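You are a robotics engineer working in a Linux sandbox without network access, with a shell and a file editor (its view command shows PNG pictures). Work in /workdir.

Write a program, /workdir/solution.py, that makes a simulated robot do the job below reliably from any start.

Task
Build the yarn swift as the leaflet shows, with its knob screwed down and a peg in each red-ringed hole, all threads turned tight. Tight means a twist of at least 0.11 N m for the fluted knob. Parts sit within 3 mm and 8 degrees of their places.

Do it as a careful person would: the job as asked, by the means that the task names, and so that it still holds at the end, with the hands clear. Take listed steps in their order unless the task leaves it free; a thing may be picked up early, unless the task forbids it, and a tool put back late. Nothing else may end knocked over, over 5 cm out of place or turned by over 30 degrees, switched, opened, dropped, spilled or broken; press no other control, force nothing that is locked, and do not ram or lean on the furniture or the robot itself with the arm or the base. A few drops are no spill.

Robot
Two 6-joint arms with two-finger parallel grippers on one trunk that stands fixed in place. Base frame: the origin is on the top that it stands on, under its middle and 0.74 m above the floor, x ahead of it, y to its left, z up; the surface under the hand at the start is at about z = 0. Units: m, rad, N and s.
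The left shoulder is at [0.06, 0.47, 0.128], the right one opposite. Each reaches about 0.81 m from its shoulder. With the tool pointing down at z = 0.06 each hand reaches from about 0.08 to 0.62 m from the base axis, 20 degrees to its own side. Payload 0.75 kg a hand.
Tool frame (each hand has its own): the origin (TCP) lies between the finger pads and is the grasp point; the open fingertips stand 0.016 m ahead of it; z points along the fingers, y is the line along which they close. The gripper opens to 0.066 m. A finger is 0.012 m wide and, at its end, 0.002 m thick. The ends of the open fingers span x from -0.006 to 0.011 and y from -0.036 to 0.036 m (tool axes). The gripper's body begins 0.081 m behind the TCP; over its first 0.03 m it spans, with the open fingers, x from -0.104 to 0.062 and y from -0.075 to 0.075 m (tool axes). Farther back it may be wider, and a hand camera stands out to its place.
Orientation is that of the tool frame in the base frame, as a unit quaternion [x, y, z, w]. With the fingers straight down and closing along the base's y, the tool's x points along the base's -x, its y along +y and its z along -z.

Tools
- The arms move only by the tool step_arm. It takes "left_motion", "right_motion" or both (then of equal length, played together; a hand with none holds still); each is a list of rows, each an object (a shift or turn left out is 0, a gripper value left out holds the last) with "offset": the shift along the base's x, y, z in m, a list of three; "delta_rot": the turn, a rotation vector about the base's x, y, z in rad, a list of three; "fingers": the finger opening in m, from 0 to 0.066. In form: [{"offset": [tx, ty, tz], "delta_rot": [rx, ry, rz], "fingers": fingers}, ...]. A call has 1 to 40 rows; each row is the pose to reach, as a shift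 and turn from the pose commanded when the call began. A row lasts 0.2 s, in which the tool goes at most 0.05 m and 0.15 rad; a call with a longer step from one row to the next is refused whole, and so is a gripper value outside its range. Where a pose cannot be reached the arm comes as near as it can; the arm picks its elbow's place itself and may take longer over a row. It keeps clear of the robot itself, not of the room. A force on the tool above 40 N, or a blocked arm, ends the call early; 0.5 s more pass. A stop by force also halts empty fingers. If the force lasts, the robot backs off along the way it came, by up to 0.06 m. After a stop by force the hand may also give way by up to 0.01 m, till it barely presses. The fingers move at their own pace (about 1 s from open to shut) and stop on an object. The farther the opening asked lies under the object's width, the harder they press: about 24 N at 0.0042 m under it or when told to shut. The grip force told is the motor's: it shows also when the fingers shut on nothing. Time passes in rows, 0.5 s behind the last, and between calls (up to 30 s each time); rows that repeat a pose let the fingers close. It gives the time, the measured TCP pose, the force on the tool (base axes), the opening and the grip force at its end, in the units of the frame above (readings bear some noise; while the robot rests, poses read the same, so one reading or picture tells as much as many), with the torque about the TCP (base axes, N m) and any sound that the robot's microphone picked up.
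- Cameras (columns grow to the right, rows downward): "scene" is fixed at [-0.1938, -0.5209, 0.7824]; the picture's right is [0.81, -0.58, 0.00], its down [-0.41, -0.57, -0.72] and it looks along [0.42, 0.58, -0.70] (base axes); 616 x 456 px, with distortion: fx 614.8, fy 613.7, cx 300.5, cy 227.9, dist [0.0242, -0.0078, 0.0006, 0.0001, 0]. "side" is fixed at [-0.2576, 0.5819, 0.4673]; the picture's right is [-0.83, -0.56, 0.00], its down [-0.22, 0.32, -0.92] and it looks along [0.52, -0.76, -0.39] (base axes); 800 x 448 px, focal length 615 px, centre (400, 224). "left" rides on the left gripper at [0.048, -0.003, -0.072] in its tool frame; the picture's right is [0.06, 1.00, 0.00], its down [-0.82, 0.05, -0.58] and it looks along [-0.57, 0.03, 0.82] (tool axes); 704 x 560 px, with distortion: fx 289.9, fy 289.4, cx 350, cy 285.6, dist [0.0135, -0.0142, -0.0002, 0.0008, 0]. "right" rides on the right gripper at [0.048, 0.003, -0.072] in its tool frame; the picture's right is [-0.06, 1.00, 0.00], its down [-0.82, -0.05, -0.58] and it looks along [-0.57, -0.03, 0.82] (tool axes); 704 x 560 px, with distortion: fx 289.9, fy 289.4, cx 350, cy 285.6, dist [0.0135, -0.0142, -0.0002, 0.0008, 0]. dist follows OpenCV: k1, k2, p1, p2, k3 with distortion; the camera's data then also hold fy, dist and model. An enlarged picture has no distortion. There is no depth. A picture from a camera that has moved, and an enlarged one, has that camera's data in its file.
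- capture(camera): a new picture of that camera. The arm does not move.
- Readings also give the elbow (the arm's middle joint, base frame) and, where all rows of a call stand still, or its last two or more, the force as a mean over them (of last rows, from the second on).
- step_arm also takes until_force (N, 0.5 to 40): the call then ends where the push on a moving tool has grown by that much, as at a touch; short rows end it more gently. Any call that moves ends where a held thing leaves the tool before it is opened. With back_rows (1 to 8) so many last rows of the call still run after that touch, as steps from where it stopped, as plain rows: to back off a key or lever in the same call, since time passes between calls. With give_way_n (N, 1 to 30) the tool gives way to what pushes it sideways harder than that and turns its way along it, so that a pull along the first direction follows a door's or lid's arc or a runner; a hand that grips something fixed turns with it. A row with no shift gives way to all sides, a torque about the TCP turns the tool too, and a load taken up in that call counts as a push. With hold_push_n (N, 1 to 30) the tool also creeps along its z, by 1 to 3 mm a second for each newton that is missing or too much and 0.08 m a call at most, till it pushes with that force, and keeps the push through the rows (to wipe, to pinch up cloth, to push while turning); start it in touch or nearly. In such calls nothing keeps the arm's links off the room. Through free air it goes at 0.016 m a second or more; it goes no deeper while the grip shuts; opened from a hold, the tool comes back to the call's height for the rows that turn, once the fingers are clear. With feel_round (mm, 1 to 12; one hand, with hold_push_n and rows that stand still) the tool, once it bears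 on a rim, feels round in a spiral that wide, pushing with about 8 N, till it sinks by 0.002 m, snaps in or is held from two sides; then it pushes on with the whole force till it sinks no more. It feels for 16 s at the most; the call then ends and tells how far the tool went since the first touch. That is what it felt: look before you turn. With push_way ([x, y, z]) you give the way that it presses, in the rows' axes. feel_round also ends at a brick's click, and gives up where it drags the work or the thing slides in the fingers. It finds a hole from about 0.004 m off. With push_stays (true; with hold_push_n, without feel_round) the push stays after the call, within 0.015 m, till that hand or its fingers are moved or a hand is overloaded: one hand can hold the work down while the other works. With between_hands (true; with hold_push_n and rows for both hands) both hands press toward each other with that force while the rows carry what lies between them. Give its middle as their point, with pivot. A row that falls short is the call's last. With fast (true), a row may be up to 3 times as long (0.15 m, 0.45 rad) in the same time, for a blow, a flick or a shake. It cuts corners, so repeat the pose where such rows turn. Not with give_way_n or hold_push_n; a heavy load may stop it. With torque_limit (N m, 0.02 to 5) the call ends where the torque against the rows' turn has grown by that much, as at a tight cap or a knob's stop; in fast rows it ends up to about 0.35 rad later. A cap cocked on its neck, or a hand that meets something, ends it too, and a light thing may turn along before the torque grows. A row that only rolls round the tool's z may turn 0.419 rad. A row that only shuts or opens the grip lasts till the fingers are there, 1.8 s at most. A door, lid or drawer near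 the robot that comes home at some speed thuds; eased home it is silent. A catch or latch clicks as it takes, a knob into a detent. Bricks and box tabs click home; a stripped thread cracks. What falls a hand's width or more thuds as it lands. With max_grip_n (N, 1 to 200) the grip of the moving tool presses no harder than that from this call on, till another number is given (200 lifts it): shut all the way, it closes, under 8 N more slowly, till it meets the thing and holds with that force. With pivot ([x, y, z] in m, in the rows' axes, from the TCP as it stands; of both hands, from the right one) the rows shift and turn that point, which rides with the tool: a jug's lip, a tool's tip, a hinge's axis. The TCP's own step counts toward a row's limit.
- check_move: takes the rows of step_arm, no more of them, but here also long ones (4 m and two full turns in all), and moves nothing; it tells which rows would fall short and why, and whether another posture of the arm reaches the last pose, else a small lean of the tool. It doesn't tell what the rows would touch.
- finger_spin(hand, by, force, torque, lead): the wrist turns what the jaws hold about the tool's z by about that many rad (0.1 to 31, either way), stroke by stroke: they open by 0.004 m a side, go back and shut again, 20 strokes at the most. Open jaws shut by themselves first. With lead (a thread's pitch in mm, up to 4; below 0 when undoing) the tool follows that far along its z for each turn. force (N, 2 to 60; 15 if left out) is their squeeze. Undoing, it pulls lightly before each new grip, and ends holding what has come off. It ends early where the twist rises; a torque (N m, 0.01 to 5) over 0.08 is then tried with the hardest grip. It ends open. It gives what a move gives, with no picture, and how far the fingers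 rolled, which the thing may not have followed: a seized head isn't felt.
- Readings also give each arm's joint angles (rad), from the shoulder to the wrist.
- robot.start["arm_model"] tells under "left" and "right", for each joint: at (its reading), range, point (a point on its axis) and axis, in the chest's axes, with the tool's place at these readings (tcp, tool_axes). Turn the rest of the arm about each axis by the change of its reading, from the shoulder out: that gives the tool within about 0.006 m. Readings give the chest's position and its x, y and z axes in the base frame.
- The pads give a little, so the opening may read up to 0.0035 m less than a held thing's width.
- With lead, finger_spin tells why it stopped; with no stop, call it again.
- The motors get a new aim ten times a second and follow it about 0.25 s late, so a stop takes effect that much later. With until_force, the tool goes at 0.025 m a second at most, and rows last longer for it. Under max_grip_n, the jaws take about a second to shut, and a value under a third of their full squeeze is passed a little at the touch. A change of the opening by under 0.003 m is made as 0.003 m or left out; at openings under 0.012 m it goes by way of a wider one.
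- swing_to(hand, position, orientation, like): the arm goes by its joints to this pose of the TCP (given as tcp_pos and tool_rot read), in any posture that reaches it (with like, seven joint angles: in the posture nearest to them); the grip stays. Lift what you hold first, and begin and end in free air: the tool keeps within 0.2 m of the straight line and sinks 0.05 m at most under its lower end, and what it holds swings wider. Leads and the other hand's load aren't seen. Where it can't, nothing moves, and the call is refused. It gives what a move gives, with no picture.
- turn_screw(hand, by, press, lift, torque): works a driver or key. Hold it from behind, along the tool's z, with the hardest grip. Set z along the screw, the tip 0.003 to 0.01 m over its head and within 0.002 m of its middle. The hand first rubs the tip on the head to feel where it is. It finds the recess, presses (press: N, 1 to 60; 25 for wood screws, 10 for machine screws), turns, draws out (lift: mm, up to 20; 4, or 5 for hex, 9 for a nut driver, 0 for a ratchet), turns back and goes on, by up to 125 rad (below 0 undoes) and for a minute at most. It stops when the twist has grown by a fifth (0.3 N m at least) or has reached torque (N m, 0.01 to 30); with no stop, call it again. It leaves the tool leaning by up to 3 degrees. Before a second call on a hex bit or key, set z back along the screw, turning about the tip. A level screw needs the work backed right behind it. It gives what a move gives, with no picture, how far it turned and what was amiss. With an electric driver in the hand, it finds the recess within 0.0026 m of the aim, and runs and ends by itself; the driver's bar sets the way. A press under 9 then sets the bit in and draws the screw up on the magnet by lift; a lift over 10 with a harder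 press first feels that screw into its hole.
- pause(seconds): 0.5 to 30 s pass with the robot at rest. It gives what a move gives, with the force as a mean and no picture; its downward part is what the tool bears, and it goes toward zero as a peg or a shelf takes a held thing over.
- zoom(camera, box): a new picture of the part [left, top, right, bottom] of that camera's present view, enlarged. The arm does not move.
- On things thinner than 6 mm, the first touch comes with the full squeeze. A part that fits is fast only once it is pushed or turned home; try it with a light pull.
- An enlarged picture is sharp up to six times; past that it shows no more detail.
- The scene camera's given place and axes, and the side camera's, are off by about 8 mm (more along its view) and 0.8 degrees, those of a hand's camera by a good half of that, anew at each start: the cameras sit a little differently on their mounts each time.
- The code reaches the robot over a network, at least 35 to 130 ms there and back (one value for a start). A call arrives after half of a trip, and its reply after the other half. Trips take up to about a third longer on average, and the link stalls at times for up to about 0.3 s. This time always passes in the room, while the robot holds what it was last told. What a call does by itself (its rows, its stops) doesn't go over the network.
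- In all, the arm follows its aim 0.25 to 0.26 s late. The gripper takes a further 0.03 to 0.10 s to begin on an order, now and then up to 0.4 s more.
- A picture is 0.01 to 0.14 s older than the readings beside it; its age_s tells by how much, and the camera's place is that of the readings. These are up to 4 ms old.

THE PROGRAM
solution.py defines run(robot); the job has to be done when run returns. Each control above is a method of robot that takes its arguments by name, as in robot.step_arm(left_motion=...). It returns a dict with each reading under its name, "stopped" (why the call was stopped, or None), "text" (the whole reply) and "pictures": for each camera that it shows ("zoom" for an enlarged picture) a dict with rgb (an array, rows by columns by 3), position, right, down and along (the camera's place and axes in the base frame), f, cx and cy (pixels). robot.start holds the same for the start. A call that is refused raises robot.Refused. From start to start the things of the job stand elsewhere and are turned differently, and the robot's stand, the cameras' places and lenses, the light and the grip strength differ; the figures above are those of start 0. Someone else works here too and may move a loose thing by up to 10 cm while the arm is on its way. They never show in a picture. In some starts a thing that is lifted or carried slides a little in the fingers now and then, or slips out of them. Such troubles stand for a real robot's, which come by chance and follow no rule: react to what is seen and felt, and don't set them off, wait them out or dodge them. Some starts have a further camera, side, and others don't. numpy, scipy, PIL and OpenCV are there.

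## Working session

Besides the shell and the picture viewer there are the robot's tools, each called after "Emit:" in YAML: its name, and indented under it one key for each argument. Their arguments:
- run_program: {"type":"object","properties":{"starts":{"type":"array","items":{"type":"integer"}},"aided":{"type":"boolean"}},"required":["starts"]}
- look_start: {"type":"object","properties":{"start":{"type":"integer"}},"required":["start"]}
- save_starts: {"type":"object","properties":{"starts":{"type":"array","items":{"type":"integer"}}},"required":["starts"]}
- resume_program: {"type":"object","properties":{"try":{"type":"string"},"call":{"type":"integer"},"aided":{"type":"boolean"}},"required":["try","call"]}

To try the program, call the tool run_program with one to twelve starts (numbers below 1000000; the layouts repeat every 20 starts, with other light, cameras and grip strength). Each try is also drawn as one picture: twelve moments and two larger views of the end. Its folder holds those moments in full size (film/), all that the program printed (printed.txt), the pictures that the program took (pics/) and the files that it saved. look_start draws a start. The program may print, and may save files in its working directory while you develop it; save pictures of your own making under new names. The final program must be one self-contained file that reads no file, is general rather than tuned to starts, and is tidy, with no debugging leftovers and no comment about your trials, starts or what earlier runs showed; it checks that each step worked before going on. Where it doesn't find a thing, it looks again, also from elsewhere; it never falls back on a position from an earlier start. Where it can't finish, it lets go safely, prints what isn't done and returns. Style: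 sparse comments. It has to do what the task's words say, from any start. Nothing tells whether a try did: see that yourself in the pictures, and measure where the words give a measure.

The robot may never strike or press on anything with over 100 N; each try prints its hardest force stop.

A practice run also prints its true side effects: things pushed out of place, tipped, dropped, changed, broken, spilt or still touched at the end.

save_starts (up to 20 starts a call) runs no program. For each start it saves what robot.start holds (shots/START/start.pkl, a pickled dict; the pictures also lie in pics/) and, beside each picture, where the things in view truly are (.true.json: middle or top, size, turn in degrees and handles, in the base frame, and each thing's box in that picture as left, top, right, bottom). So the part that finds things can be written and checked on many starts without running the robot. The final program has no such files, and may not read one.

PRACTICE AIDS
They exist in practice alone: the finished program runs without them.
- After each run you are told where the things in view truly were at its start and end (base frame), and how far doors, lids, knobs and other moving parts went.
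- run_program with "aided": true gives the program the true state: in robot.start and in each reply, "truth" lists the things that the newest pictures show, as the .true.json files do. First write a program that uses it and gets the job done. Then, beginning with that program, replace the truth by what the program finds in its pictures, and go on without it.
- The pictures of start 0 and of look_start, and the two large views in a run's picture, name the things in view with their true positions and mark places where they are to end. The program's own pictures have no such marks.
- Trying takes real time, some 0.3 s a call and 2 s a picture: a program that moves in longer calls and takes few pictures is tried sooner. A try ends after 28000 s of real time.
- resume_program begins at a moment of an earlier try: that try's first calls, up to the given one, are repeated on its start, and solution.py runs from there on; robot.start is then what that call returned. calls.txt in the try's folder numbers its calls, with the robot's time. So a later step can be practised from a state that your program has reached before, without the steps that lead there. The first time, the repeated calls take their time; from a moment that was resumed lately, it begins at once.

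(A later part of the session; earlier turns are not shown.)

```bash
cd /workdir && cat src/a_geom.py src/b_shape.py src/c_parts.py
```

```text
import math
from collections import namedtuple
from contextlib import contextmanager
from itertools import permutations, product

import cv2
import numpy as np
from scipy import ndimage
from scipy.optimize import linprog
from scipy.spatial import ConvexHull
from scipy.spatial.transform import Rotation

MM = 1e-3
DEG = math.pi / 180
EX, EY, EZ = np.eye(3)


# ---------------------------------------------------------------- geometry

def norm(v):
    return float(np.linalg.norm(v))


def unit(v):
    v = np.asarray(v, float)
    return v / max(norm(v), 1e-12)


def wrap(angle, period=2 * math.pi):
    return (angle + period / 2) % period - period / 2


def heading(angle):
    return np.array([math.cos(angle), math.sin(angle), 0.0])


def rot(w):
    return cv2.Rodrigues(np.array(w, float))[0]


def rotvec(R):
    w = 0.5 * np.array([R[2, 1] - R[1, 2], R[0, 2] - R[2, 0], R[1, 0] - R[0, 1]])
    s, c = norm(w), 0.5 * (R[0, 0] + R[1, 1] + R[2, 2] - 1)
    if c < -0.9:
        return Rotation.from_matrix(R).as_rotvec()
    return w * (math.atan2(s, c) / s if s > 1e-12 else 1.0)


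def rot_between(a, b):
    axis = np.cross(a, b)
    return rot(unit(axis) * math.atan2(norm(axis), np.dot(a, b)))


def pose(p=(0, 0, 0), R=None):
    T = np.eye(4)
    T[:3, 3] = p
    if R is not None:
        T[:3, :3] = R
    return T


def flat_pose(p, yaw=0.0):
    return pose(p, rot(EZ * yaw))


def inv(T):
    return np.linalg.inv(T)


def apply(T, P):
    return np.asarray(P, float) @ T[:3, :3].T + T[:3, 3]


def moved(T, d):
    """T shifted by d[:3] and turned by d[3:] about its own origin, in the outer axes."""
    return pose(T[:3, 3] + d[:3], rot(d[3:]) @ T[:3, :3])


def shifted(T, d):
    return pose(T[:3, 3] + d, T[:3, :3])


def gap(A, B):
    """The d with moved(B, d) == A."""
    return np.r_[A[:3, 3] - B[:3, 3], rotvec(A[:3, :3] @ B[:3, :3].T)]


def yaw_of(T):
    return math.atan2(T[1, 0], T[0, 0])


def tilt_of(T):
    return math.acos(np.clip(T[2, 2], -1, 1))


def turn_about(axis, a, b):
    """The angle that turns a toward b about the axis."""
    return math.atan2(np.linalg.det([axis, a, b]), a @ b - (a @ axis) * (b @ axis))


class Chain:
    """Kinematics of one arm: shoulder yaw and pitch, elbow, and a wrist whose three axes meet."""
    JOINTS = [0, 1, 3, 4, 5, 6]

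    def __init__(self, model, chest):
        pick = lambda key: np.array(model[key], float)[self.JOINTS]
        self.q0, self.limits = pick('at'), pick('range')
        self.points = pick('point') + chest
        self.axes = np.array([unit(a) for a in pick('axis')])
        u, _, vt = np.linalg.svd(np.array(model['tool_axes'], float).T)
        self.tool = pose(np.array(model['tcp']) + chest, u @ vt)
        self.sense = np.sign(self.axes[5] @ self.tool[:3, 2])
        self.shoulder, elbow, wrist = self.points[[1, 2, 4]]
        self.wrist = apply(inv(self.tool), wrist)
        self.lengths = norm(elbow - self.shoulder), norm(wrist - elbow)
        self.straight = self.q0[2] - turn_about(self.axes[2], elbow - self.shoulder, wrist - elbow)

    def frames(self, q):
        R, p = np.eye(3), np.zeros(3)
        points, axes = np.empty((6, 3)), np.empty((6, 3))
        for i in range(6):
            points[i], axes[i] = R @ self.points[i] + p, R @ self.axes[i]
            R = R @ rot(self.axes[i] * (q[i] - self.q0[i]))
            p = points[i] - R @ self.points[i]
        return pose(p, R) @ self.tool, points, axes

    def forward(self, q):
        return self.frames(q)[0]

    def jacobian(self, q):
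        T, points, axes = self.frames(q)
        return T, np.vstack([np.cross(axes, T[:3, 3] - points).T, axes.T])

    def stretch(self, T):
        return norm(apply(T, self.wrist) - self.shoulder)

    def inverse(self, goal):
        """Joint angles for this pose with the elbow up, or None."""
        a, b = self.lengths
        reach = apply(goal, self.wrist) - self.shoulder
        cosine = (reach @ reach - a * a - b * b) / (2 * a * b)
        if abs(cosine) > 0.999:
            return None
        q = self.q0.copy()
        q[2] = self.straight + math.acos(cosine)
        q[0] += turn_about(self.axes[0], self.points[4] - self.shoulder, reach)
        _, points, axes = self.frames(q)
        q[1] += turn_about(axes[1], points[4] - self.shoulder, reach)
        for joint, column in ((3, 2), (4, 2), (5, 0)):
            T, _, axes = self.frames(q)
            q[joint] = wrap(q[joint] + turn_about(axes[joint], T[:3, column], goal[:3, column]))
        return self.polish(goal, q)

    def polish(self, goal, q):
        T, J = self.jacobian(q)
        return q + np.linalg.solve(J.T @ J + 1e-6 * np.eye(6), J.T @ gap(goal, T))
from a_geom import *


# ---------------------------------------------------------------- shapes

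class Shape:
    """Convex solids, which hide things, and the edges that show in a picture. Built in mm."""

    def __init__(self):
        self.solids, self.lines, self.circles, self.walls = [], [], [], []

    def box(self, low, high, edges=True):
        low, high = np.array(low) * MM, np.array(high) * MM
        self.solids.append(np.vstack([np.c_[np.eye(3), high], np.c_[-np.eye(3), -low]]))
        if edges:
            self.outline([(x, y, high[2] / MM) for x, y in self.corners(low / MM, high / MM)])
            self.outline([(x, y, low[2] / MM) for x, y in self.corners(low / MM, high / MM)])
            for x, y in self.corners(low / MM, high / MM):
                self.line((x, y, low[2] / MM), (x, y, high[2] / MM))
        return self

    def hull(self, points):
        planes = ConvexHull(np.array(points) * MM).equations * [1, 1, 1, -1]
        self.solids.append(np.unique(planes.round(7), axis=0))
        return self

    @staticmethod
    def corners(low, high):
        return [(low[0], low[1]), (high[0], low[1]), (high[0], high[1]), (low[0], high[1])]

    def line(self, a, b, density=1.0):
        self.lines.append((np.array(a) * MM, np.array(b) * MM, density))
        return self

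    def outline(self, points, density=1.0):
        for a, b in zip(points, points[1:] + points[:1]):
            self.line(a, b, density)
        return self

    def circle(self, centre, radius, density=1.0):
        self.circles.append((np.array(centre) * MM, radius * MM, density))
        return self

    def lathe(self, profile, density=1.0):
        """A turned body about z; the profile lists (radius, height) upward."""
        angle = np.arange(14) * 2 * math.pi / 14
        for (r0, z0), (r1, z1) in zip(profile, profile[1:]):
            if z1 > z0:
                nr, nz = unit([z1 - z0, r0 - r1])
                self.walls.append((r0 * MM, z0 * MM, r1 * MM, z1 * MM, nr, nz, density))
                reach = (nr * r0 * math.cos(math.pi / 14) + nz * z0) * MM
                sides = np.c_[nr * np.cos(angle), nr * np.sin(angle), [nz] * 14, [reach] * 14]
                self.solids.append(np.vstack([sides, [0, 0, 1, z1 * MM], [0, 0, -1, -z0 * MM]]))
        return self

    def edges(self, eye, spacing):
        """Points on the edges as seen from the eye, their tangents and the numbers of their curves."""
        lines = list(self.lines)
        for r0, z0, r1, z1, nr, nz, density in self.walls:
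            c = (nr * r0 + nz * (z0 - eye[2])) / (nr * math.hypot(eye[0], eye[1]) + 1e-9)
            for side in (-1, 1):
                out = heading(math.atan2(eye[1], eye[0]) + side * math.acos(np.clip(c, -1, 1)))
                lines.append((r0 * out + z0 * EZ, r1 * out + z1 * EZ, density * (abs(c) < 0.95)))
        points, tangents, curves = [], [], []
        for k, (a, b, density) in enumerate(lines):
            n = int(norm(b - a) * density / spacing + 0.5)
            points.append(a + np.outer((np.arange(n) + 0.5) / max(n, 1), b - a))
            tangents.append(np.tile(unit(b - a), (n, 1)))
            curves.append(np.full(n, k))
        for k, (centre, radius, density) in enumerate(self.circles):
            n = max(8, int(2 * math.pi * radius * density / spacing))
            t = (np.arange(n) + 0.5) * 2 * math.pi / n
            points.append(centre + radius * np.c_[np.cos(t), np.sin(t), 0 * t])
            tangents.append(np.c_[-np.sin(t), np.cos(t), 0 * t])
            curves.append(np.full(n, len(lines) + k))
        return np.vstack(points), np.vstack(tangents), np.concatenate(curves)

    def hides(self, points, eye, margin=-0.15 * MM):
        hidden = np.zeros(len(points), bool)
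        for planes in self.solids:
            room = planes[:, 3] + margin - points @ planes[:, :3].T
            rate = (eye - points) @ planes[:, :3].T
            t = room / np.where(np.abs(rate) < 1e-12, 1e-12, rate)
            enter = np.where(rate <= -1e-12, t, 0).max(1)
            leave = np.where(rate > -1e-12, t, 1).min(1)
            hidden |= np.maximum(enter, 0) < np.minimum(leave, 1)
        return hidden

    def top(self, T, points):
        """Standing at T, how high it reaches over each of these places; 0 beside it."""
        highest = np.zeros(len(points))
        for planes in self.solids:
            normals = planes[:, :3] @ T[:3, :3].T
            rate = np.where(np.abs(normals[:, 2]) < 1e-9, 1e-9, normals[:, 2])
            z = (planes[:, 3] + normals @ T[:3, 3] - points[:, :2] @ normals[:, :2].T) / rate
            high, low = np.where(rate > 0, z, np.inf).min(1), np.where(rate < 0, z, -np.inf).max(1)
            highest = np.maximum(highest, np.where(high > low, high, 0))
        return highest

    def distance(self, points):
        """A lower bound on each point's distance from the solids."""
        return np.min([(points @ s[:, :3].T - s[:, 3]).max(1) for s in self.solids], axis=0)


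class Picture:
    def __init__(self, data):
        self.rgb = np.ascontiguousarray(data['rgb'][:, :, :3])
        self.height, self.width = self.rgb.shape[:2]
        self.f = np.array([data['f'], data.get('fy', data['f'])])
        self.centre = np.array([data['cx'], data['cy']]) - 0.5
        self.dist = np.array(data['dist'], float) if data.get('dist') is not None else np.zeros(5)
        u, _, vt = np.linalg.svd(np.array([data['right'], data['down'], data['along']], float).T)
        self.given = pose(data['position'], u @ vt)
        self.pose = self.given
        self.cache = {}

    def pixels(self, P):
        """Where points given in the camera's frame show; far outside for those out of view."""
        z = np.maximum(P[..., 2], 1e-4)
        x, y = P[..., 0] / z, P[..., 1] / z
        r2 = np.minimum(x * x + y * y, 3.0)
        k1, k2, p1, p2, k3 = self.dist
        k = 1 + r2 * (k1 + r2 * (k2 + r2 * k3))
        xc, yc = np.clip(x, -2, 2), np.clip(y, -2, 2)
        u = x * k + 2 * p1 * xc * yc + p2 * (r2 + 2 * xc * xc)
        v = y * k + p1 * (r2 + 2 * yc * yc) + 2 * p2 * xc * yc
        return np.stack([u, v], -1) * self.f + self.centre

    def project(self, P):
        return self.pixels(apply(inv(self.pose), P))

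    def inside(self, uv, border=3):
        return ((uv[..., 0] > border) & (uv[..., 0] < self.width - 1 - border) &
                (uv[..., 1] > border) & (uv[..., 1] < self.height - 1 - border))

    def smooth(self, sigma):
        if sigma not in self.cache:
            self.cache[sigma] = cv2.GaussianBlur(self.rgb.astype(np.float32), (0, 0), sigma)
        return self.cache[sigma]

    def sample(self, uv, sigma=0.8):
        uv = uv.astype(np.float32)
        return cv2.remap(self.smooth(sigma), uv[..., 0], uv[..., 1], cv2.INTER_LINEAR,
                         borderMode=cv2.BORDER_REPLICATE)

    def find_edges(self, uv, normal, step):
        """Along each normal: the offset of the likeliest edge in pixels, and its strength."""
        along = np.c_[-normal[:, 1], normal[:, 0]]
        s = np.arange(-9, 10) * step * 0.6
        grid = (uv[:, None, None] + s[None, :, None, None] * normal[:, None, None] +
                (np.array([-1.2, 0, 1.2]) * step)[None, None, :, None] * along[:, None, None])
        colour = self.sample(grid.reshape(len(uv), -1, 2), 0.7 * step).reshape(len(uv), -1, 3, 3).mean(2)
        level = colour.mean((1, 2))[:, None] + 30
        change = colour[:, 2:] - colour[:, :-2]
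        grey = change.mean(2, keepdims=True)
        g = np.linalg.norm(grey + 2.0 * (change - grey), axis=2) / level
        a, b, c = g[:, :-2], g[:, 1:-1], g[:, 2:]
        offset = s[2:-2] + 0.3 * step * (a - c) / np.minimum(a - 2 * b + c, -1e-9) * ((b > a) & (b >= c))
        strength = np.where((b > a) & (b >= c), b / (b + 0.08), 0)
        best = np.argmax(strength * np.exp(-0.5 * (offset / (2.5 * step)) ** 2), axis=1)
        rows = np.arange(len(uv))
        return offset[rows, best], strength[rows, best]

    def edge_maps(self, blur):
        """At half size."""
        if 'edges' not in self.cache:
            self.cache['edges'] = edge_channels(cv2.resize(self.smooth(0.8), None, fx=0.5, fy=0.5, interpolation=cv2.INTER_AREA))
        if ('edges', blur) not in self.cache:
            self.cache['edges', blur] = soften(self.cache['edges'], blur)
        return self.cache['edges', blur]


def edge_channels(image):
    """For eight directions: how strong an edge of that direction is at each pixel."""
    grey = image.mean(2, keepdims=True)
    image = grey + 2.0 * (image - grey)
    gx, gy = (cv2.Sobel(image, -1, *d, scale=0.25) for d in ((1, 0), (0, 1)))
    xx, yy, xy = (gx * gx).sum(2), (gy * gy).sum(2), (gx * gy).sum(2)
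    size = np.sqrt(xx + yy) / (cv2.blur(grey, (7, 7)) + 30)
    size = size ** 2 / (size ** 2 + 0.2 ** 2)
    double = np.arctan2(2 * xy, xx - yy)
    return [size * np.maximum(np.cos(double - k * math.pi / 4), 0) ** 3 for k in range(8)]


def soften(channels, blur):
    reach = np.ones((2 * int(blur / 4) + 1,) * 2, np.uint8)
    maps = [cv2.GaussianBlur(cv2.dilate(m.astype(np.float32), reach), (0, 0), 0.3 + blur / 4) for m in channels]
    maps = np.array([m - 0.6 * cv2.blur(m, (int(11 + 3 * blur),) * 2) for m in maps])
    maps[:, [0, -1]] = maps[:, :, [0, -1]] = 0.05
    return maps


def direction_of(du, dv):
    return np.round(np.arctan2(dv, du) * 8 / math.pi).astype(int) % 8
from b_shape import *

# ---------------------------------------------------------------- the kit (origins at the middle of the underside)

FELT_Z = 9 * MM
HUB_TOP, SPINDLE_TOP = 34 * MM, 70 * MM
WASHER_HEIGHT, BAR_HEIGHT, KNOB_HEIGHT, STUB, PEG_HEIGHT = 8 * MM, 16 * MM, 21 * MM, 14 * MM, 104 * MM
RING_AT, OTHER_HOLES = 125 * MM, (95 * MM, 155 * MM)
BAR_SEAT = HUB_TOP + WASHER_HEIGHT
KNOB_SEAT = BAR_SEAT + BAR_HEIGHT
HOLDERS = np.array([(x, y, 11) for y in (230, -230) for x in (-55, 35)]) * MM


def base_shape():
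    shape = Shape().lathe([(70, 0), (70, 18), (64, 24), (22, 24), (17, 34)])
    shape.lathe([(4, 34), (4, 69), (3, 70)], 2)
    for r, z, density in ((70, 10, 0.5), (70, 18, 1), (64, 24, 1), (22, 24, 1), (17, 34, 1), (3, 70, 2)):
        shape.circle((0, 0, z), r, density)
    return shape


def washer_shape():
    shape = Shape().lathe([(15, 0), (15, 8)])
    return shape.circle((0, 0, 8), 15).circle((0, 0, 0), 15, 0.5).circle((0, 0, 8), 4.5, 2)


def bar_shape(notch_up):
    notch, top = 13.6, 15.8
    plain, cut = (0.2, top) if notch_up else (top, 0.2)
    shape = Shape().box((-175, -13, 0.2), (-notch, 13, top), False).box((notch, -13, 0.2), (175, 13, top), False)
    shape.box((-20, -13, min(plain, 8)), (20, 13, max(plain, 8)), False)
    side = [(-175, plain), (175, plain), (175, cut), (notch, cut), (notch, 8), (-notch, 8), (-notch, cut), (-175, cut)]
    for (x0, z0), (x1, z1) in zip(side, side[1:] + side[:1]):
        for y in (-13, 13):
            shape.line((x0, y, z0), (x1, y, z1), 0.5 if abs(x1 - x0) > 50 else 1.5)
        shape.line((x0, -13, z0), (x0, 13, z0), 1.5)
    shape.circle((0, 0, 8 if notch_up else top), 4.6, 2)
    for end in (-1, 1):
        for x, z, r in ((95, top, 4.9), (155, top, 4.9), (125, 16.3, 10.4), (125, 16.3, 5.75)):
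            shape.circle((end * x, 0, z), r, 1.5)
    return shape


def knob_shape():
    shape = Shape().lathe([(12, 0), (17, 4), (17, 14)], 0.5).lathe([(16.5, 14), (16.5, 16.6), (14.9, 19.2)], 0.5)
    return shape.circle((0, 0, 19.2), 14.9, 1.2).circle((0, 0, 16.6), 16.5).circle((0, 0, 4), 17, 0.8)


def peg_shape():
    shape = Shape().lathe([(4.3, 0), (4.3, 14)])
    shape.lathe([(9.5, 14), (9.5, 17.3), (7, 21.5), (7, 89), (9, 94), (9, 99), (5, 104)])
    for z, r, density in ((104, 5, 1), (99, 9, 0.5), (94, 9, 0.5), (17.3, 9.5, 0.7), (14, 9.5, 0.7)):
        shape.circle((0, 0, z), r, density)
    return shape


def board_shape():
    shape = Shape().box((-165, -260, 0), (165, 260, 8), False)
    shape.outline([(x, y, 8.7) for x, y in Shape.corners((-161, -256), (161, 256))], 0.5)
    for x, y, _ in HOLDERS / MM:
        shape.box((x - 14.9, y - 14.9, 9), (x + 14.9, y + 14.9, 24.9))
    return shape


def fingers_shape(opening):
    """In the tool's frame."""
    shape = Shape()
    for side in (-1, 1):
        at = lambda x, y, z: (x + 3, side * (y + opening / 2 / MM - 0.15), z)
        shape.line(at(5.1, 0, 16), at(-5.1, 0, 16), 3)
        shape.line(at(5.1, 1.1, 16), at(13.2, 19.4, -24)).line(at(-5.1, 0, 16), at(-19.4, 4.1, -24))
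        shape.hull([at(*p) for p in ((5.1, 0, 16), (-5.1, 0, 16), (5.1, 1.1, 16), (-5.1, 1.1, 16), (13.2, 19.4, -24),
                                     (13.2, 4.1, -24), (-19.4, 4.1, -24), (-19.4, 19.4, -24))])
        shape.hull([at(x, y, z) for x, z in ((9, -24), (-20, -24), (20, -40), (-28, -42), (24, -56), (-24, -75))
                    for y in (4, 30)])
    return shape


BASE, WASHER, KNOB, PEG, BOARD = base_shape(), washer_shape(), knob_shape(), peg_shape(), board_shape()
BROWN, PALE = bar_shape(True), bar_shape(False)
```

```bash
cd /workdir && cat src/d_fit.py src/e_hand.py
```

```text
from c_parts import *


# ---------------------------------------------------------------- fitting shapes to pictures

def spread(shift, turn, axes=None, lever=(0, 0, 0)):
    """How far a pose may be off: mm and degrees along the given axes, turning about origin + lever."""
    R = np.eye(3) if axes is None else axes[:3, :3]
    S = np.zeros((6, 6))
    S[:3, :3] = R * (np.ones(3) * shift * MM)
    S[3:, 3:] = R * (np.ones(3) * turn * DEG)
    S[:3, 3:] = np.cross(lever, S[3:, 3:].T).T
    return S


class Item:
    """A shape in a fit. One that rides is fixed to the camera; one that is unseen only hides others."""

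    def __init__(self, shape, T, loose=None, rides=False, unseen=False, parent=None):
        self.shape, self.T, self.rides, self.unseen, self.parent = shape, T, rides, unseen, parent
        self.loose = np.zeros((6, 6)) if loose is None else loose
        self.support, self.shown, self.off = 0.0, 0, np.zeros(6)

    @property
    def lineage(self):
        return [self] + (self.parent.lineage if self.parent else [])

    @property
    def found(self):
        return self.support > 0.45 and self.shown > 25

    @property
    def missing(self):
        return self.support < 0.3 and self.shown > 40


class Fit:
    """Moves one camera and some items, each within its spread, onto the edges in that camera's pictures."""

    def __init__(self, pictures, items, camera_loose=None):
        self.pictures, self.items = pictures, items
        self.camera = pictures[0].pose
        self.camera_loose = np.zeros((6, 6)) if camera_loose is None else camera_loose
        self.state = np.zeros(6 + 6 * len(items))
        self.rng = np.random.default_rng(0)
        self.covariance = np.eye(len(self.state))

    def visible(self, picture, item, spacing):
        eye = apply(inv(item.T), self.camera[:3, 3])
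        points, tangents, _ = item.shape.edges(eye, spacing * max(norm(eye), 0.08) / picture.f[0])
        points, tangents = apply(item.T, points), tangents @ item.T[:3, :3].T
        keep = picture.inside(picture.project(points))
        for other in self.items:
            if keep.any():
                back = inv(other.T)
                keep[keep] = ~other.shape.hides(apply(back, points[keep]), apply(back, self.camera[:3, 3]),
                                                -0.15 * MM if other is item else 0.3 * MM)
        return points[keep], tangents[keep]

    def samples(self, picture, spacing, chosen=None):
        """Pixels, normals, groups (two an item: edges across and along it) and derivatives by the state."""
        picture.pose = self.camera
        parts = []
        for k, item in enumerate(self.items):
            if item.unseen or (chosen is not None and item not in chosen):
                continue
            P, tangents = self.visible(picture, item, spacing)
            local = apply(inv(self.camera), P)
            by_point = np.zeros((len(P), 2, 3))
            by_point[:, [0, 1], [0, 1]] = 1
            by_point[:, :, 2] = -local[:, :2] / local[:, 2:]
            by_point = (by_point * picture.f[:, None] / local[:, 2, None, None]) @ self.camera[:3, :3].T
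            about = lambda T: np.concatenate([by_point, np.cross((P - T[:3, 3])[:, None], by_point)], axis=2)
            J = np.zeros((len(P), 2, len(self.state)))
            for mover in item.lineage:
                i = 6 + 6 * self.items.index(mover)
                J[:, :, i:i + 6] = about(mover.T) @ mover.loose
            if not item.rides:
                J[:, :, :6] = -about(self.camera) @ self.camera_loose
            t = np.einsum('nij,nj->ni', by_point, tangents)
            normal = np.c_[-t[:, 1], t[:, 0]] / (np.linalg.norm(t, axis=1)[:, None] + 1e-9)
            parts.append((picture.pixels(local), normal, 2 * k + (np.abs(tangents @ item.T[:3, 0]) > 0.8), J))
        return [np.concatenate(column) for column in zip(*parts)]

    def advance(self, d):
        self.state += d
        camera = moved(self.camera, self.camera_loose @ d[:6])
        own = {item: moved(item.T, item.loose @ d[6 + 6 * k:12 + 6 * k]) @ inv(item.T)
               for k, item in enumerate(self.items)}
        for k, item in enumerate(self.items):
            for mover in item.lineage:
                item.T = own[mover] @ item.T
            if item.rides:
                item.T = camera @ inv(self.camera) @ item.T
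            item.off = self.state[6 + 6 * k:12 + 6 * k]
        self.camera = camera
        for picture in self.pictures:
            picture.pose = camera

    def search(self, item=None, by=None, rounds=2):
        """Coarse search over one item's spread, or the camera's, judged by the edges of the items in by."""
        by = by or ([item] if item else [i for i in self.items if not i.rides])
        first = 6 + 6 * self.items.index(item) if item else 0
        span = slice(first, first + 6)
        picture, limit = self.pictures[0], 60.0
        for _ in range(rounds):
            uv, normal, _, J = self.samples(picture, 5, by)
            if len(uv) < 10:
                return self
            pick = self.rng.permutation(len(uv))[:260]
            uv, normal, J = uv[pick], normal[pick], J[pick][:, :, span]
            way = direction_of(*normal.T)
            stiffness = np.einsum('nia,nib->ab', J, J) / len(uv)
            reach = min(limit, math.sqrt(np.linalg.eigvalsh(stiffness)[-1]) + 1e-3)
            best, scale = np.zeros((1, 6)), (1e3 if limit == 60.0 else reach)
            for blur in [b for b in (16, 8, 4, 2) if b <= max(reach / 2, 2)] + [1]:
                root = np.linalg.cholesky(np.linalg.inv(np.eye(6) / 1.4 + stiffness / scale ** 2))
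                count = 5000 if len(best) == 1 else 2000
                tries = np.vstack([best, best[np.arange(count) % len(best)] + self.rng.normal(size=(count, 6)) @ root.T])
                maps = picture.edge_maps(blur)
                u, v = (np.clip((uv[:, i] + 0.5 + tries @ J[:, i].T) / 2, 0, maps.shape[2 - i] - 1).astype(np.int32)
                        for i in (0, 1))
                score = maps[way, v, u].mean(1) - 0.002 * ((tries + self.state[span]) ** 2).sum(1)
                best, scale = tries[np.argsort(-score)[:40]], 0.7 * blur
            d = np.zeros(len(self.state))
            d[span] = best[0]
            self.advance(d)
            limit = 8.0
        return self

    def refine(self, steps=(2.5, 1.6, 1, 1)):
        for step in steps:
            rows = []
            for picture in self.pictures:
                uv, normal, group, J = self.samples(picture, 5)
                if len(uv):
                    rows.append((*picture.find_edges(uv, normal, step), group, np.einsum('ni,nia->na', normal, J)))
            if not rows:
                return self
            offset, strength, group, J = (np.concatenate(column) for column in zip(*rows))
            d = np.zeros(len(self.state))
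            for _ in range(6):
                weight = strength ** 2 / (1 + ((offset - J @ d) / (0.9 * step)) ** 2) ** 2 / step ** 2
                information = J.T @ (J * weight[:, None]) + np.eye(len(d))
                d = np.linalg.solve(information, J.T @ (weight * offset) - self.state)
            self.advance(d)
        self.covariance = np.linalg.inv(information)
        good = (strength > 0.4) & (np.abs(offset - J @ d) < 1.2 * step)
        for k, item in enumerate(self.items):
            parts = [good[group == 2 * k], good[group == 2 * k + 1], good[group // 2 == k]]
            item.shown = len(parts[2])
            item.support = min((part.mean() for part in parts if len(part) >= min(20, item.shown) > 0), default=0.0)
        return self

    def camera_covariance(self):
        return self.camera_loose @ self.covariance[:6, :6] @ self.camera_loose.T
from d_fit import *

# ---------------------------------------------------------------- one arm

DOWN = np.diag([-1.0, 1.0, -1.0])
OPEN = 66 * MM
TIP = np.array([3, 0, 16]) * MM


class Trouble(Exception):
    """A step went wrong and has to be taken up again."""


def between(A, B, s, yaw=None):
    """The pose a share s of the way from A to B, turning by yaw about the vertical."""
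    turn = B[:3, :3] @ A[:3, :3].T
    if yaw is None:
        yaw = math.atan2(turn[1, 0] - turn[0, 1], turn[0, 0] + turn[1, 1])
    lean = rotvec(rot(-EZ * yaw) @ turn)
    return pose(A[:3, 3] + s * (B[:3, 3] - A[:3, 3]), rot(EZ * yaw * s) @ rot(lean * s) @ A[:3, :3])


def sweep(A, B, pace=25 * MM, yaw=None):
    """Poses from A to B, one for each row, easing in and out."""
    turn = 2 * norm(gap(between(A, B, 0.5, yaw), A)[3:])
    rows = int(1.3 * max(norm(B[:3, 3] - A[:3, 3]) / pace, turn / 0.1)) + 2
    shares = np.arange(1, rows + 1) / rows
    return [between(A, B, s - 0.3 * math.sin(2 * math.pi * s) / (2 * math.pi), yaw) for s in shares]


class Hand:
    """Poses are true poses of the tool: the readings, corrected by what the hand's camera has shown."""
    FRICTION = np.array([5.3, 8.5, 9.1, 2.4, 2.5, 6.5]) * 1e-3
    SAG = np.array([0, 34, 35, 50, 30, 0]) * 1e-3
    DOUBT = np.r_[[0.03] * 6, 0.018, 0.018, 0.003, 0.004, 0.004, 0.02]

    def __init__(self, robot, name):
        self.robot, self.name, self.side = robot, name, 1 if name == 'left' else -1
        self.chain = Chain(robot.start['arm_model'][name], np.array(robot.start['chest position']))
        self.offsets, self.covariance = np.zeros(12), np.diag(self.DOUBT ** 2)
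        self.sightings, self.rest, self.rest_at = [], np.zeros(6), np.zeros(6)
        self.held, self.grip, self.was_stopped = None, None, True
        self.read(robot.start)
        self.command, self.drag, self.trim = self.reading, np.zeros(6), np.zeros(6)
        self.aim = self.q
        picture = Picture(robot.start['pictures'][name])
        picture.pose = inv(self.reading) @ picture.given
        fingers = Item(fingers_shape(self.width), np.eye(4))
        self.mount = Fit([picture], [fingers], spread(4, 0.35)).search().refine().camera

    def read(self, reply):
        own = lambda key: reply[f'{self.name}_{key}']
        self.reading = pose(own('tcp_pos'), Rotation.from_quat(own('tool_rot')).as_matrix())
        self.q = self.chain.polish(self.reading, np.array(own('joint angles'))[Chain.JOINTS])
        self.width, self.twist = own('gripper_width'), own('torque')[2]
        return reply

    @property
    def pose(self):
        return self.true(self.q)

    def modelled(self, q):
        """The pose by the joint offsets and the stand's offset, and its derivative by these."""
        T, J = self.chain.jacobian(q + self.offsets[:6])
        T = pose(self.offsets[6:9], rot(self.offsets[9:])) @ T
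        by_stand = np.eye(6)
        by_stand[:3, 3:] = np.cross(np.eye(3), T[:3, 3]).T
        return T, np.c_[J, by_stand]

    def nearby(self, q):
        return self.rest * math.exp(-0.5 * norm((q - self.rest_at) / [0.3, 0.4, 0.5, 1, 1, 2]) ** 2)

    def true(self, q):
        return moved(self.modelled(q)[0], self.nearby(q))

    def solve(self, T):
        """The joint readings at which the tool truly has this pose, or None."""
        stand = inv(pose(self.offsets[6:9], rot(self.offsets[9:])))
        q = self.chain.inverse(stand @ T)
        if q is None:
            return None
        q = self.chain.polish(stand @ moved(T, -self.nearby(q - self.offsets[:6])), q) - self.offsets[:6]
        low, high = self.chain.limits.T
        if q[2] < self.chain.straight + 0.14 or np.any(q < low + 0.05) or np.any(q > high - 0.05):
            return None
        return q

    def learn(self, T, covariance):
        """Takes in that the tool was seen at T."""
        self.sightings = self.sightings[-24:] + [(self.q, T, covariance)]
        self.refit()

    def refit(self):
        for _ in range(2):
            information = np.diag(self.DOUBT ** -2.0)
            pull = -information @ self.offsets
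            for q, seen, unsure in self.sightings:
                model, H = self.modelled(q)
                weight = np.linalg.inv(unsure + H[:, :6] @ H[:, :6].T * 0.004 ** 2 + np.diag([1e-6] * 3 + [1e-5] * 3))
                information += H.T @ weight @ H
                pull += H.T @ weight @ gap(seen, model)
            self.covariance = np.linalg.inv(information)
            self.offsets = self.offsets + self.covariance @ pull
        for q, seen, _ in self.sightings[-1:]:
            self.rest, self.rest_at = gap(seen, self.modelled(q)[0]), q

    def camera_spread(self):
        T, H = self.modelled(self.q)
        tool = H @ self.covariance @ H.T + np.diag([2 * MM] * 3 + [0.4 * DEG] * 3) ** 2
        lever = np.eye(6)
        lever[:3, 3:] = np.cross(np.eye(3), T[:3, :3] @ self.mount[:3, 3]).T
        return lever @ np.linalg.cholesky(tool)

    def picture(self):
        picture = Picture(self.robot.capture(camera=self.name)['pictures'][self.name])
        picture.pose = self.pose @ self.mount
        return picture

    def fingers(self):
        return Item(fingers_shape(self.width), self.pose, rides=True, unseen=True)

    def sag(self, q):
        T, points, axes = self.chain.frames(q)
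        return self.SAG * np.cross(axes, np.array([points[4]] * 3 + [T[:3, 3]] * 3) - points)[:, 2]

    def lead(self, q):
        """The pose to command so that the soft joints come to q."""
        self.drag = np.clip(self.drag + (q - self.aim) / 0.002, -1, 1)
        self.aim = q
        return self.chain.forward(q + self.sag(q) + self.FRICTION * self.drag + self.trim)

    def play(self, commands, **options):
        fingers = {'fingers': options.pop('fingers')} if 'fingers' in options else {}
        for first in range(0, len(commands), 40):
            part = commands[first:first + 40]
            rows = [{'offset': d[:3].tolist(), 'delta_rot': d[3:].tolist(), **fingers}
                    for d in (gap(T, self.command) for T in part)]
            reply = self.read(self.robot.step_arm(**{self.name + '_motion': rows}, **options))
            if reply['stopped']:
                self.aim, self.drag, self.trim = self.q, np.zeros(6), np.zeros(6)
                self.command, self.was_stopped = self.lead(self.q), True
                raise Trouble(reply['stopped'])
            self.command = part[-1]

    def follow(self, poses, **options):
        joints = [self.solve(T) for T in poses]
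        if any(q is None for q in joints):
            raise Trouble('out of reach')
        self.play([self.lead(q) for q in joints + joints[-1:]], **options)

    @property
    def aimed(self):
        return self.true(self.aim)

    def go(self, T, pace=20 * MM, **options):
        self.follow(sweep(self.aimed, T, pace), **options)

    def swing(self, T):
        """Goes to a pose in the readings' terms; the command is then known exactly."""
        q = self.chain.inverse(T)
        self.read(self.robot.swing_to(hand=self.name, position=T[:3, 3].tolist(), like=np.insert(q, 2, 0).tolist(),
                                      orientation=Rotation.from_matrix(T[:3, :3]).as_quat().tolist()))
        self.command, self.aim, self.drag, self.trim = T, self.q, np.zeros(6), np.zeros(6)
        self.was_stopped = False

    @property
    def rolled(self):
        return self.aim[5] * self.chain.sense

    @property
    def grips(self):
        return abs(self.width - self.held.width + 1.5 * MM) < 4 * MM

    def roll(self, angle, drop=0.0, step=0.13, **options):
        """Turns the wrist clockwise, as seen from behind, while the tool sinks by drop."""
        start, d = self.aim, np.linalg.solve(self.chain.jacobian(self.aim)[1], np.r_[0, 0, -drop, 0, 0, 0])
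        d[5], rows = angle * self.chain.sense, int(abs(angle) / step) + 1
        self.play([self.lead(start + d * min(k / rows, 1)) for k in range(1, rows + 2)], **options)

    def set_fingers(self, opening, **options):
        self.play([self.command] * 2, fingers=opening, **options)
```

```bash
cd /workdir && cat src/f_bench.py src/g_plan.py
```

```text
from e_hand import *

# ---------------------------------------------------------------- what stands where

LEAFLET = Shape().hull([(x, y, z) for x, z in ((170, 0), (330, 270), (400, 270), (400, 0)) for y in (-290, 290)])
LEAFLET.box((350, -900, 0), (500, 900, 900), False)
STAND = Shape().lathe([(48, 0), (48, 85)]).box((-400, -30, 0), (25, 30, 700), False)
STAND.box((-60, 375, 0), (155, 565, 25), False).box((-60, -565, 0), (155, -375, 25), False)
STAND.box((0, 410, 0), (120, 530, 170), False).box((0, -530, 0), (120, -410, 170), False)
TABLE = Shape().box((-900, -900, -100), (900, 900, 0), False)
SLAB, BLOCKS = Shape().box((-165, -260, 0), (165, 260, 9), False), Shape()
BLOCKS.solids = BOARD.solids[1:]


class Thing:
    """A part of the kit. Once it is built in, it sits on another one."""

    def __init__(self, name, shape, height, width, face, tint):
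        """face: the height of the outline that it shows from above; tint: ranges of green/red and blue/green."""
        self.name, self.shape, self.height, self.width = name, shape, height, width * MM
        self.face, self.tint = face * MM, np.array(tint)
        self.T, self.lost, self.on, self.hand = None, True, None, None

    def tinted(self, rgb):
        ratios = (rgb[..., 1:] + 1) / (rgb[..., :2] + 1)
        return np.all((ratios > self.tint[:, 0]) & (ratios < self.tint[:, 1]), axis=-1)

    @property
    def known(self):
        return not self.lost and (self.on is None or self.on.known)

    @property
    def lying(self):
        return tilt_of(self.T) > 50 * DEG

    @property
    def is_bar(self):
        return self.shape in (BROWN, PALE)

    def rides_on(self, other):
        return self is other or self.on is not None and self.on.rides_on(other)

    def play(self, wide=False):
        """How far it may be from where it was last seen."""
        k = 4 if wide else 1
        if self.hand:
            tool = self.hand.pose
            return spread((2.5 * k, 0.6, 2 * k), (1.5, 3 * k, 1.5 * k), tool, apply(tool, TIP) - self.T[:3, 3])
        if self.shape is BOARD:
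            return None
        if self.on and self.is_bar:
            return spread((0.3, 0.3, 0.5), (0.7, 0.7, 2 * k if self.shape is BROWN else 0.5))
        if self.on:
            return spread((0.3, 0.3, 0.7 * k), (0.7, 0.7, 0))
        if self.lying:
            return spread((2 * k, 2 * k, 0.7 * k), 1.5 * k, lever=self.T[:3, 2] * self.height / 2)
        if self.shape is PEG:
            return spread((0.8 * k, 0.8 * k, 0.1), (1, 1, 0))
        if self.is_bar:
            return spread((2 * k, 2 * k, 0.7 * k), (2 * k, 0.3 * k, k), self.T)
        return spread((2 * k, 2 * k, 0.1), 0)


class Bench:
    def __init__(self, robot):
        self.robot = robot
        self.hands = [Hand(robot, 'left'), Hand(robot, 'right')]
        self.board = Thing('board', BOARD, FELT_Z, 330, 8.7, ((1.03, 1.7), (0.6, 0.96)))
        self.base = Thing('base', BASE, SPINDLE_TOP, 140, 23, ((0.5, 0.92), (0.55, 1.0)))
        self.washer = Thing('washer', WASHER, WASHER_HEIGHT, 30, 8, ((0.55, 1.0), (0.1, 0.6)))
        self.brown = Thing('brown bar', BROWN, BAR_HEIGHT, 26, 16, ((0.45, 0.745), (0.5, 0.92)))
        self.pale = Thing('pale bar', PALE, BAR_HEIGHT, 26, 16, ((0.7, 1.03), (0.6, 0.98)))
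        self.knob = Thing('knob', KNOB, KNOB_HEIGHT, 35, 18, ((0.5, 0.9), (0.6, 0.97)))
        self.pegs = [Thing('peg', PEG, PEG_HEIGHT, 14, 9, ((0.62, 1.08), (0.55, 1.1))) for _ in range(4)]
        self.things = [self.board, self.base, self.brown, self.pale, self.washer, self.knob] + self.pegs
        self.picture, self.fit, self.anchored = None, None, False

    @property
    def mounted(self):
        return [bar for bar in (self.brown, self.pale) if bar.on]

    def on_spindle(self, height, yaw=0.0):
        return flat_pose(self.base.T[:3, 3] + EZ * height, yaw)

    @staticmethod
    def hole(bar, along):
        return flat_pose(apply(bar.T, [along, 0, BAR_HEIGHT - STUB]))

    def put(self, thing, T):
        """Notes a new pose for the thing and for all that sits on it."""
        for other in self.things:
            if other is not thing and other.rides_on(thing):
                other.T = T @ inv(thing.T) @ other.T
        thing.T = T

    @contextmanager
    def supposing(self, thing, T):
        was = [other.T for other in self.things]
        self.put(thing, T)
        try:
            yield
        finally:
            for other, old in zip(self.things, was):
                other.T = old

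    def lose(self, thing):
        """A part of the cross that has gone from its place tells that the cross has turned."""
        if thing.is_bar and thing.on:
            thing = self.brown
        thing.lost = True
        if thing is self.base and self.mounted:
            self.brown.lost = True

    def recentre(self):
        """Shifts the map so that the robot stands at its origin, as both hands have found it."""
        offset = np.mean([hand.offsets[6:] for hand in self.hands], axis=0) * [1, 1, 0, 0, 0, 1]
        back = inv(moved(np.eye(4), offset))
        for thing in self.things:
            if thing.T is not None:
                thing.T = back @ thing.T
        for hand in self.hands:
            hand.offsets[6:] -= offset
            hand.sightings = [(q, back @ T, covariance) for q, T, covariance in hand.sightings]
            hand.refit()

    def items(self, hand=None):
        items = {thing: Item(thing.shape, thing.T, thing.play(), rides=thing.hand is not None)
                 for thing in self.things if thing.known and thing.hand in (None, hand)}
        for thing, item in items.items():
            item.parent = items.get(thing.on)
        return items

    def look(self, hand, focus=None, loose=None, picture=None):
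        """Fits the hand's picture: corrects the hand's pose, its hold and the things in view."""
        self.picture = picture = picture or hand.picture()
        picture.pose = hand.pose @ hand.mount
        if hand.held:
            hand.held.T = hand.pose @ hand.grip
        items = self.items(hand)
        if loose is not None:
            items[focus].loose = loose
        fit = Fit([picture], [*items.values(), hand.fingers()], hand.camera_spread())
        if hand.held:
            fit.search(items[hand.held])
        fit.search(by=[item for thing, item in items.items() if not thing.hand and (loose is None or thing is not focus)])
        if focus and not focus.hand:
            fit.search(items[focus])
        fit.refine()
        tool = fit.camera @ inv(hand.mount)
        self.anchored = sum(item.support * item.shown for item in items.values() if item.found and not item.rides) > 50
        if self.anchored:
            lever = np.eye(6)
            lever[:3, 3:] = np.cross(np.eye(3), tool[:3, 3] - fit.camera[:3, 3]).T
            hand.learn(tool, lever @ fit.camera_covariance() @ lever.T)
            for thing, item in items.items():
                if item.found and not thing.hand:
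                    self.put(thing, item.T)
        if hand.held:
            if items[hand.held].found:
                hand.grip = inv(tool) @ items[hand.held].T
            hand.held.T = hand.pose @ hand.grip
        self.fit = fit
        return items

    def obstacles(self, *but):
        found = [(thing.shape, inv(thing.T)) for thing in self.things[1:]
                 if thing.known and not thing.hand and thing not in but]
        return found + [(BLOCKS, inv(self.board.T)), (LEAFLET, inv(self.board.T)), (STAND, np.eye(4))]

    def ground(self):
        return [(SLAB, inv(self.board.T)), (TABLE, np.eye(4))]

    def spin(self, angle):
        """The turn about the spindle."""
        return self.base.T @ flat_pose((0, 0, 0), angle) @ inv(self.base.T)
from f_bench import *

# ---------------------------------------------------------------- planning grasps and ways


def lattice(low, high, step=12):
    axes = [np.linspace(a, b, int(math.ceil((b - a) / step)) + 1) for a, b in zip(low, high)]
    return np.stack(np.meshgrid(*axes), -1).reshape(-1, 3) * MM


BODY = np.vstack([lattice((-24, -78, -75), (24, 78, -75)), lattice((-24, -78, -102), (24, 78, -102), 26),
                  lattice((30, -11, -88), (66, 11, -66)), lattice((-118, -28, -110), (-30, 28, -110), 15),
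                  lattice((-118, -28, -148), (-118, 28, -148), 28), lattice((-40, -40, -230), (40, 40, -130), 50)])
FINGER = np.vstack([lattice((x0, y0, z), (x1, y1, z)) for x0, x1, y0, y1, z in (
    (-3, 9, 0, 2, 16), (-6, 11, 0, 7, 5), (-11, 13, 1, 13, -8), (-18, 17, 4, 20, -24), (-29, 28, 4, 26, -42),
    (-24, 24, 5, 28, -60))])
HULLS = {BASE: lattice((-50, -50, 0), (50, 50, 0), 50), WASHER: lattice((-12, -12, 0), (12, 12, 0)), KNOB: lattice((-14, -14, 0), (14, 14, 0), 14),
         PEG: np.vstack([lattice((0, 0, 0), (0, 0, 0)), lattice((-7, -7, 14), (7, 7, 100), 15)]),
         BROWN: lattice((-175, -13, 0), (175, 13, 0), 13), PALE: lattice((-175, -13, 0), (175, 13, 0), 13)}


def hand_points(opening):
    finger = FINGER + EY * opening / 2
    return np.vstack([BODY, finger, finger * [1, -1, 1]])


def clearance(points, obstacles):
    return min(shape.distance(apply(back, points)).min() for shape, back in obstacles)


def grips(thing, upright=False):
    """Poses of the tool in the part's frame, each with a cost."""
    depth = {WASHER: 1.0, KNOB: 5.0, PEG: 68.0}.get(thing.shape, 3.0) * MM
    if upright:
        yield pose(EZ * (depth + TIP[2]), DOWN), 0.0
        return
    pad = min(thing.height - depth, 20 * MM) / 2
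    shifts = {BROWN: (-27, -18, -9, 0, 9, 18, 27), PALE: (-38, -29, 29, 38)}.get(thing.shape, (0,))
    for tilt in (0, 10, 20, -10, -20) + (30, 40, -30) * (not thing.is_bar):
        R = rot(-EY * tilt * DEG) @ DOWN
        tip = depth + 5 * MM * abs(math.sin(tilt * DEG))
        for shift in shifts:
            p = np.array([shift * MM + (depth + pad - tip) * math.tan(tilt * DEG) * 0.7, 0, tip])
            yield pose(p - R @ TIP, R), (tilt / 25) ** 2 * (1 if tilt > 0 else 1.5) + (shift / 40) ** 2 + (abs(shift) < 20) * thing.is_bar


Plan = namedtuple('Plan', 'cost hand grip start')
NO_PLAN = Plan(math.inf, None, None, None)


class Planner:
    """A goal is a pair: a function that gives the part's pose from what is known by now, and a cost."""

    def __init__(self, bench):
        self.bench = bench

    @staticmethod
    def opening(thing):
        return thing.width + (24 if thing.shape is PEG else 18) * MM

    @staticmethod
    def strain(hand, T, rise):
        """How awkward it is to reach this pose, and as much higher; inf if the arm cannot."""
        stretch = hand.chain.stretch(shifted(T, EZ * rise))
        if stretch > 0.592 or T[2, 2] > -0.35:
            return math.inf
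        low, high = hand.solve(T), hand.solve(shifted(T, EZ * rise))
        if low is None or high is None or abs(low[5]) > 2.8:
            return math.inf
        return (max(stretch - 0.55, 0) / 0.025) ** 2 + (low[5] / 2.5) ** 2

    def crowding(self, T, opening, obstacles, rise):
        points = apply(T, hand_points(opening))
        if clearance(points, self.bench.ground()) < 0.3 * MM:
            return math.inf
        free = clearance(np.vstack([points, points + EZ * rise / 2]), obstacles)
        return math.inf if free < 3 * MM else (max(16 * MM - free, 0) / (6 * MM)) ** 2

    def best(self, hand, poses, opening, obstacles, rise):
        """The cheapest of these (tool pose, cost) pairs, as (cost, number)."""
        ranked = sorted((self.strain(hand, T, rise) + cost, k) for k, (T, cost) in enumerate(poses))
        best = (math.inf, None)
        for cost, k in ranked:
            if cost >= best[0]:
                break
            best = min(best, (cost + self.crowding(poses[k][0], opening, obstacles, rise), k), key=lambda b: b[0])
        return best

    @staticmethod
    def alike(thing):
        """Turns about the part's own z that leave it as it is."""
        count = 2 if thing.is_bar else 24
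        return [flat_pose((0, 0, 0), 2 * math.pi * k / count) for k in range(count)]

    def landing(self, hand, thing, grip, goals, rise):
        """The cheapest goal for a part held this way, turned to suit the arm: (cost, goal function)."""
        ways = list(product(goals, self.alike(thing)))
        poses = [(goal() @ turn @ grip, cost) for (goal, cost), turn in ways]
        cost, k = self.best(hand, poses, thing.width + 10 * MM, self.bench.obstacles(thing), rise)
        return cost, lambda: ways[k][0][0]() @ ways[k][1]

    def transfer(self, thing, goals, rise, upright=False):
        """The best way to take the part so that it can be brought to one of the goals."""
        obstacles, opening = self.bench.obstacles(thing), self.opening(thing)
        starts = [thing.T @ turn for turn in self.alike(thing)]
        best = NO_PLAN
        for (grip, cost), hand in product(sorted(grips(thing, upright), key=lambda pair: pair[1]), self.bench.hands):
            if cost >= best.cost:
                break
            take, k = self.best(hand, [(T @ grip, 0) for T in starts], opening, obstacles, 50 * MM)
            if cost + take < best.cost:
                plan = Plan(cost + take + self.landing(hand, thing, grip, goals, rise)[0], hand, grip, starts[k])
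                best = plan if plan.cost < best.cost else best
        return best

    def headroom(self, thing, bars):
        """How clear of these bars the part stays when it is lifted straight up."""
        points = apply(thing.T, HULLS[thing.shape])
        column = np.vstack([points + EZ * z for z in np.arange(0, 80, 8) * MM])
        return clearance(column, [(bar.shape, inv(bar.T)) for bar in bars])

    def free_spots(self, thing):
        """Goals where the part can be put down: empty holders for a peg, else bare felt."""
        board, obstacles = self.bench.board.T, self.bench.obstacles(thing)
        if thing.shape is PEG:
            spots = [board @ pose(p) for p in HOLDERS]
            return [(lambda T=T: T, 0) for T in spots if clearance(apply(T, [EZ * 0.06]), obstacles) > 0]
        spots = []
        for x, y, yaw in product(np.arange(-135, 140, 27), np.arange(-216, 220, 27), (0, 90)[:1 + thing.is_bar]):
            T = board @ flat_pose((x * MM, y * MM, FELT_Z), yaw * DEG)
            points = apply(T, HULLS[thing.shape])
            free = clearance(np.vstack([points + EZ * z * MM for z in (8, 50, 70)]), obstacles)
            if free > 14 * MM and np.all(np.abs(apply(inv(board), points)[:, :2]) < (0.19, 0.28)):
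                spots.append((lambda T=T: T, (max(45 * MM - free, 0) / 0.015) ** 2))
        return spots

    def relay(self, thing, goals, rise, upright):
        """A free spot that the part can be moved to, and from there to a goal: (cost, plan, spot)."""
        middle = (thing.T[:3, 3] + 2 * goals[0][0]()[:3, 3]) / 3
        spots = sorted(self.free_spots(thing), key=lambda spot: spot[1] + (norm(spot[0]()[:3, 3] - middle) / 0.08) ** 2)
        best = (math.inf, NO_PLAN, None)
        for k, spot in enumerate(spots[:40]):
            if k > 7 and best[0] < math.inf:
                break
            with self.bench.supposing(thing, spot[0]()):
                onward = self.transfer(thing, goals, rise, upright).cost
            if onward < best[0]:
                plan = self.transfer(thing, [spot], 30 * MM)
                best = min(best, (onward + plan.cost, plan, spot), key=lambda b: b[0])
        return best

    def turning(self, bars, angle):
        """How best to lead the mounted bars round between loose fingers: (cost, hand, tool poses)."""
        bench, best = self.bench, (math.inf, None, None)
        shares = np.linspace(0, 1, int(abs(angle) / (3 * DEG)) + 2)
        for tilt, bar, radius, flip, hand in product((0, 20, -20, 35), bars, (-90, 90, -155, 155), (0, math.pi), bench.hands):
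            R = rot(-EY * tilt * DEG) @ DOWN
            T = bar.T @ flat_pose((radius * MM, 0, 0), flip) @ pose(EZ * 4 * MM - R @ TIP, R)
            poses = [bench.spin(angle * s) @ T for s in shares]
            cost = (tilt / 25) ** 2 + max(self.strain(hand, P, 50 * MM) for P in poses[::4] + poses[-1:])
            if cost < best[0] and abs(hand.solve(poses[0])[5] - hand.solve(poses[-1])[5]) < abs(angle) + 1.5:
                for s in (0, 0.5, 1):
                    with bench.supposing(bench.brown, bench.spin(angle * s) @ bench.brown.T):
                        cost += self.crowding(bench.spin(angle * s) @ T, 44 * MM, bench.obstacles(bar), 40 * MM)
                best = min(best, (cost, hand, poses), key=lambda b: b[0])
        return best

    def route(self, hand, goal, opening=0.0):
        """Tool poses that lead clear of everything to the goal: up, across and down."""
        start, grip = hand.aimed, hand.grip if hand.held else np.eye(4)
        q0, q1 = hand.aim, hand.solve(goal)
        if q1 is None:
            raise Trouble('out of reach')
        points = hand_points(max(hand.width, opening))
        if hand.held:
            points = np.vstack([points, apply(grip, HULLS[hand.held.shape])])
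        obstacles = self.bench.obstacles() + self.bench.ground()
        free = lambda T: clearance(apply(T, points), obstacles)
        turn = goal[:3, :3] @ start[:3, :3].T
        by_joints = (q1[0] - q0[0]) * hand.chain.axes[0, 2] + (q1[5] - q0[5]) * (hand.chain.frames(q0)[2][5, 2])
        yaw = by_joints + wrap(math.atan2(turn[1, 0] - turn[0, 1], turn[0, 0] + turn[1, 1]) - by_joints)
        aside = np.cross(EZ, unit(goal[:3, 3] - start[:3, 3]))
        ways = product(np.arange(min(start[2, 3], goal[2, 3]), 0.27, 0.015), (0, -0.05, 0.05, -0.11, 0.11))
        best = (4 * MM, None)
        for height, bend in sorted(ways, key=lambda way: way[0] + 0.7 * abs(way[1])):
            A, B = (self.raised(hand, T, height) for T in (start, goal))
            if min(free(A), free(B)) <= best[0]:
                continue
            across = [A] + [T @ inv(grip) for T in sweep(A @ grip, B @ grip, 18 * MM if bend else 25 * MM, yaw)]
            across = [shifted(T, aside * bend * math.sin(math.pi * k / (len(across) - 1)) ** 2) for k, T in enumerate(across)]
            margin = min(map(free, across))
            if margin <= best[0] or any(norm(gap(a, b)[:3]) > 45 * MM for a, b in zip(across, across[1:])):
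                continue
            joints = [hand.solve(T) for T in across]
            if any(q is None for q in joints) or np.abs(np.diff(joints, axis=0)).max() > 0.5:
                continue
            if all(min(map(free, sweep(end, top, 8 * MM))) > min(free(end) - MM, 4 * MM) for end, top in ((start, A), (goal, B))):
                up, down = (sweep(a, b, 20 * MM) if norm(gap(a, b)) > MM else [] for a, b in ((start, A), (B, goal)))
                best = (margin, up + across + [B] + down)
                if margin > 14 * MM:
                    break
        if best[1] is None:
            raise Trouble('no free way')
        return best[1]

    @staticmethod
    def raised(hand, T, height):
        """T lifted to this height, and drawn toward the shoulder as far as the arm's reach demands."""
        if T[2, 3] >= height:
            return T
        T = shifted(T, EZ * (height - T[2, 3]))
        reach = apply(T, hand.chain.wrist) - hand.chain.shoulder
        excess = norm(reach[:2]) - math.sqrt(0.59 ** 2 - reach[2] ** 2)
        return shifted(T, -unit(reach * [1, 1, 0]) * max(excess, 0))
```

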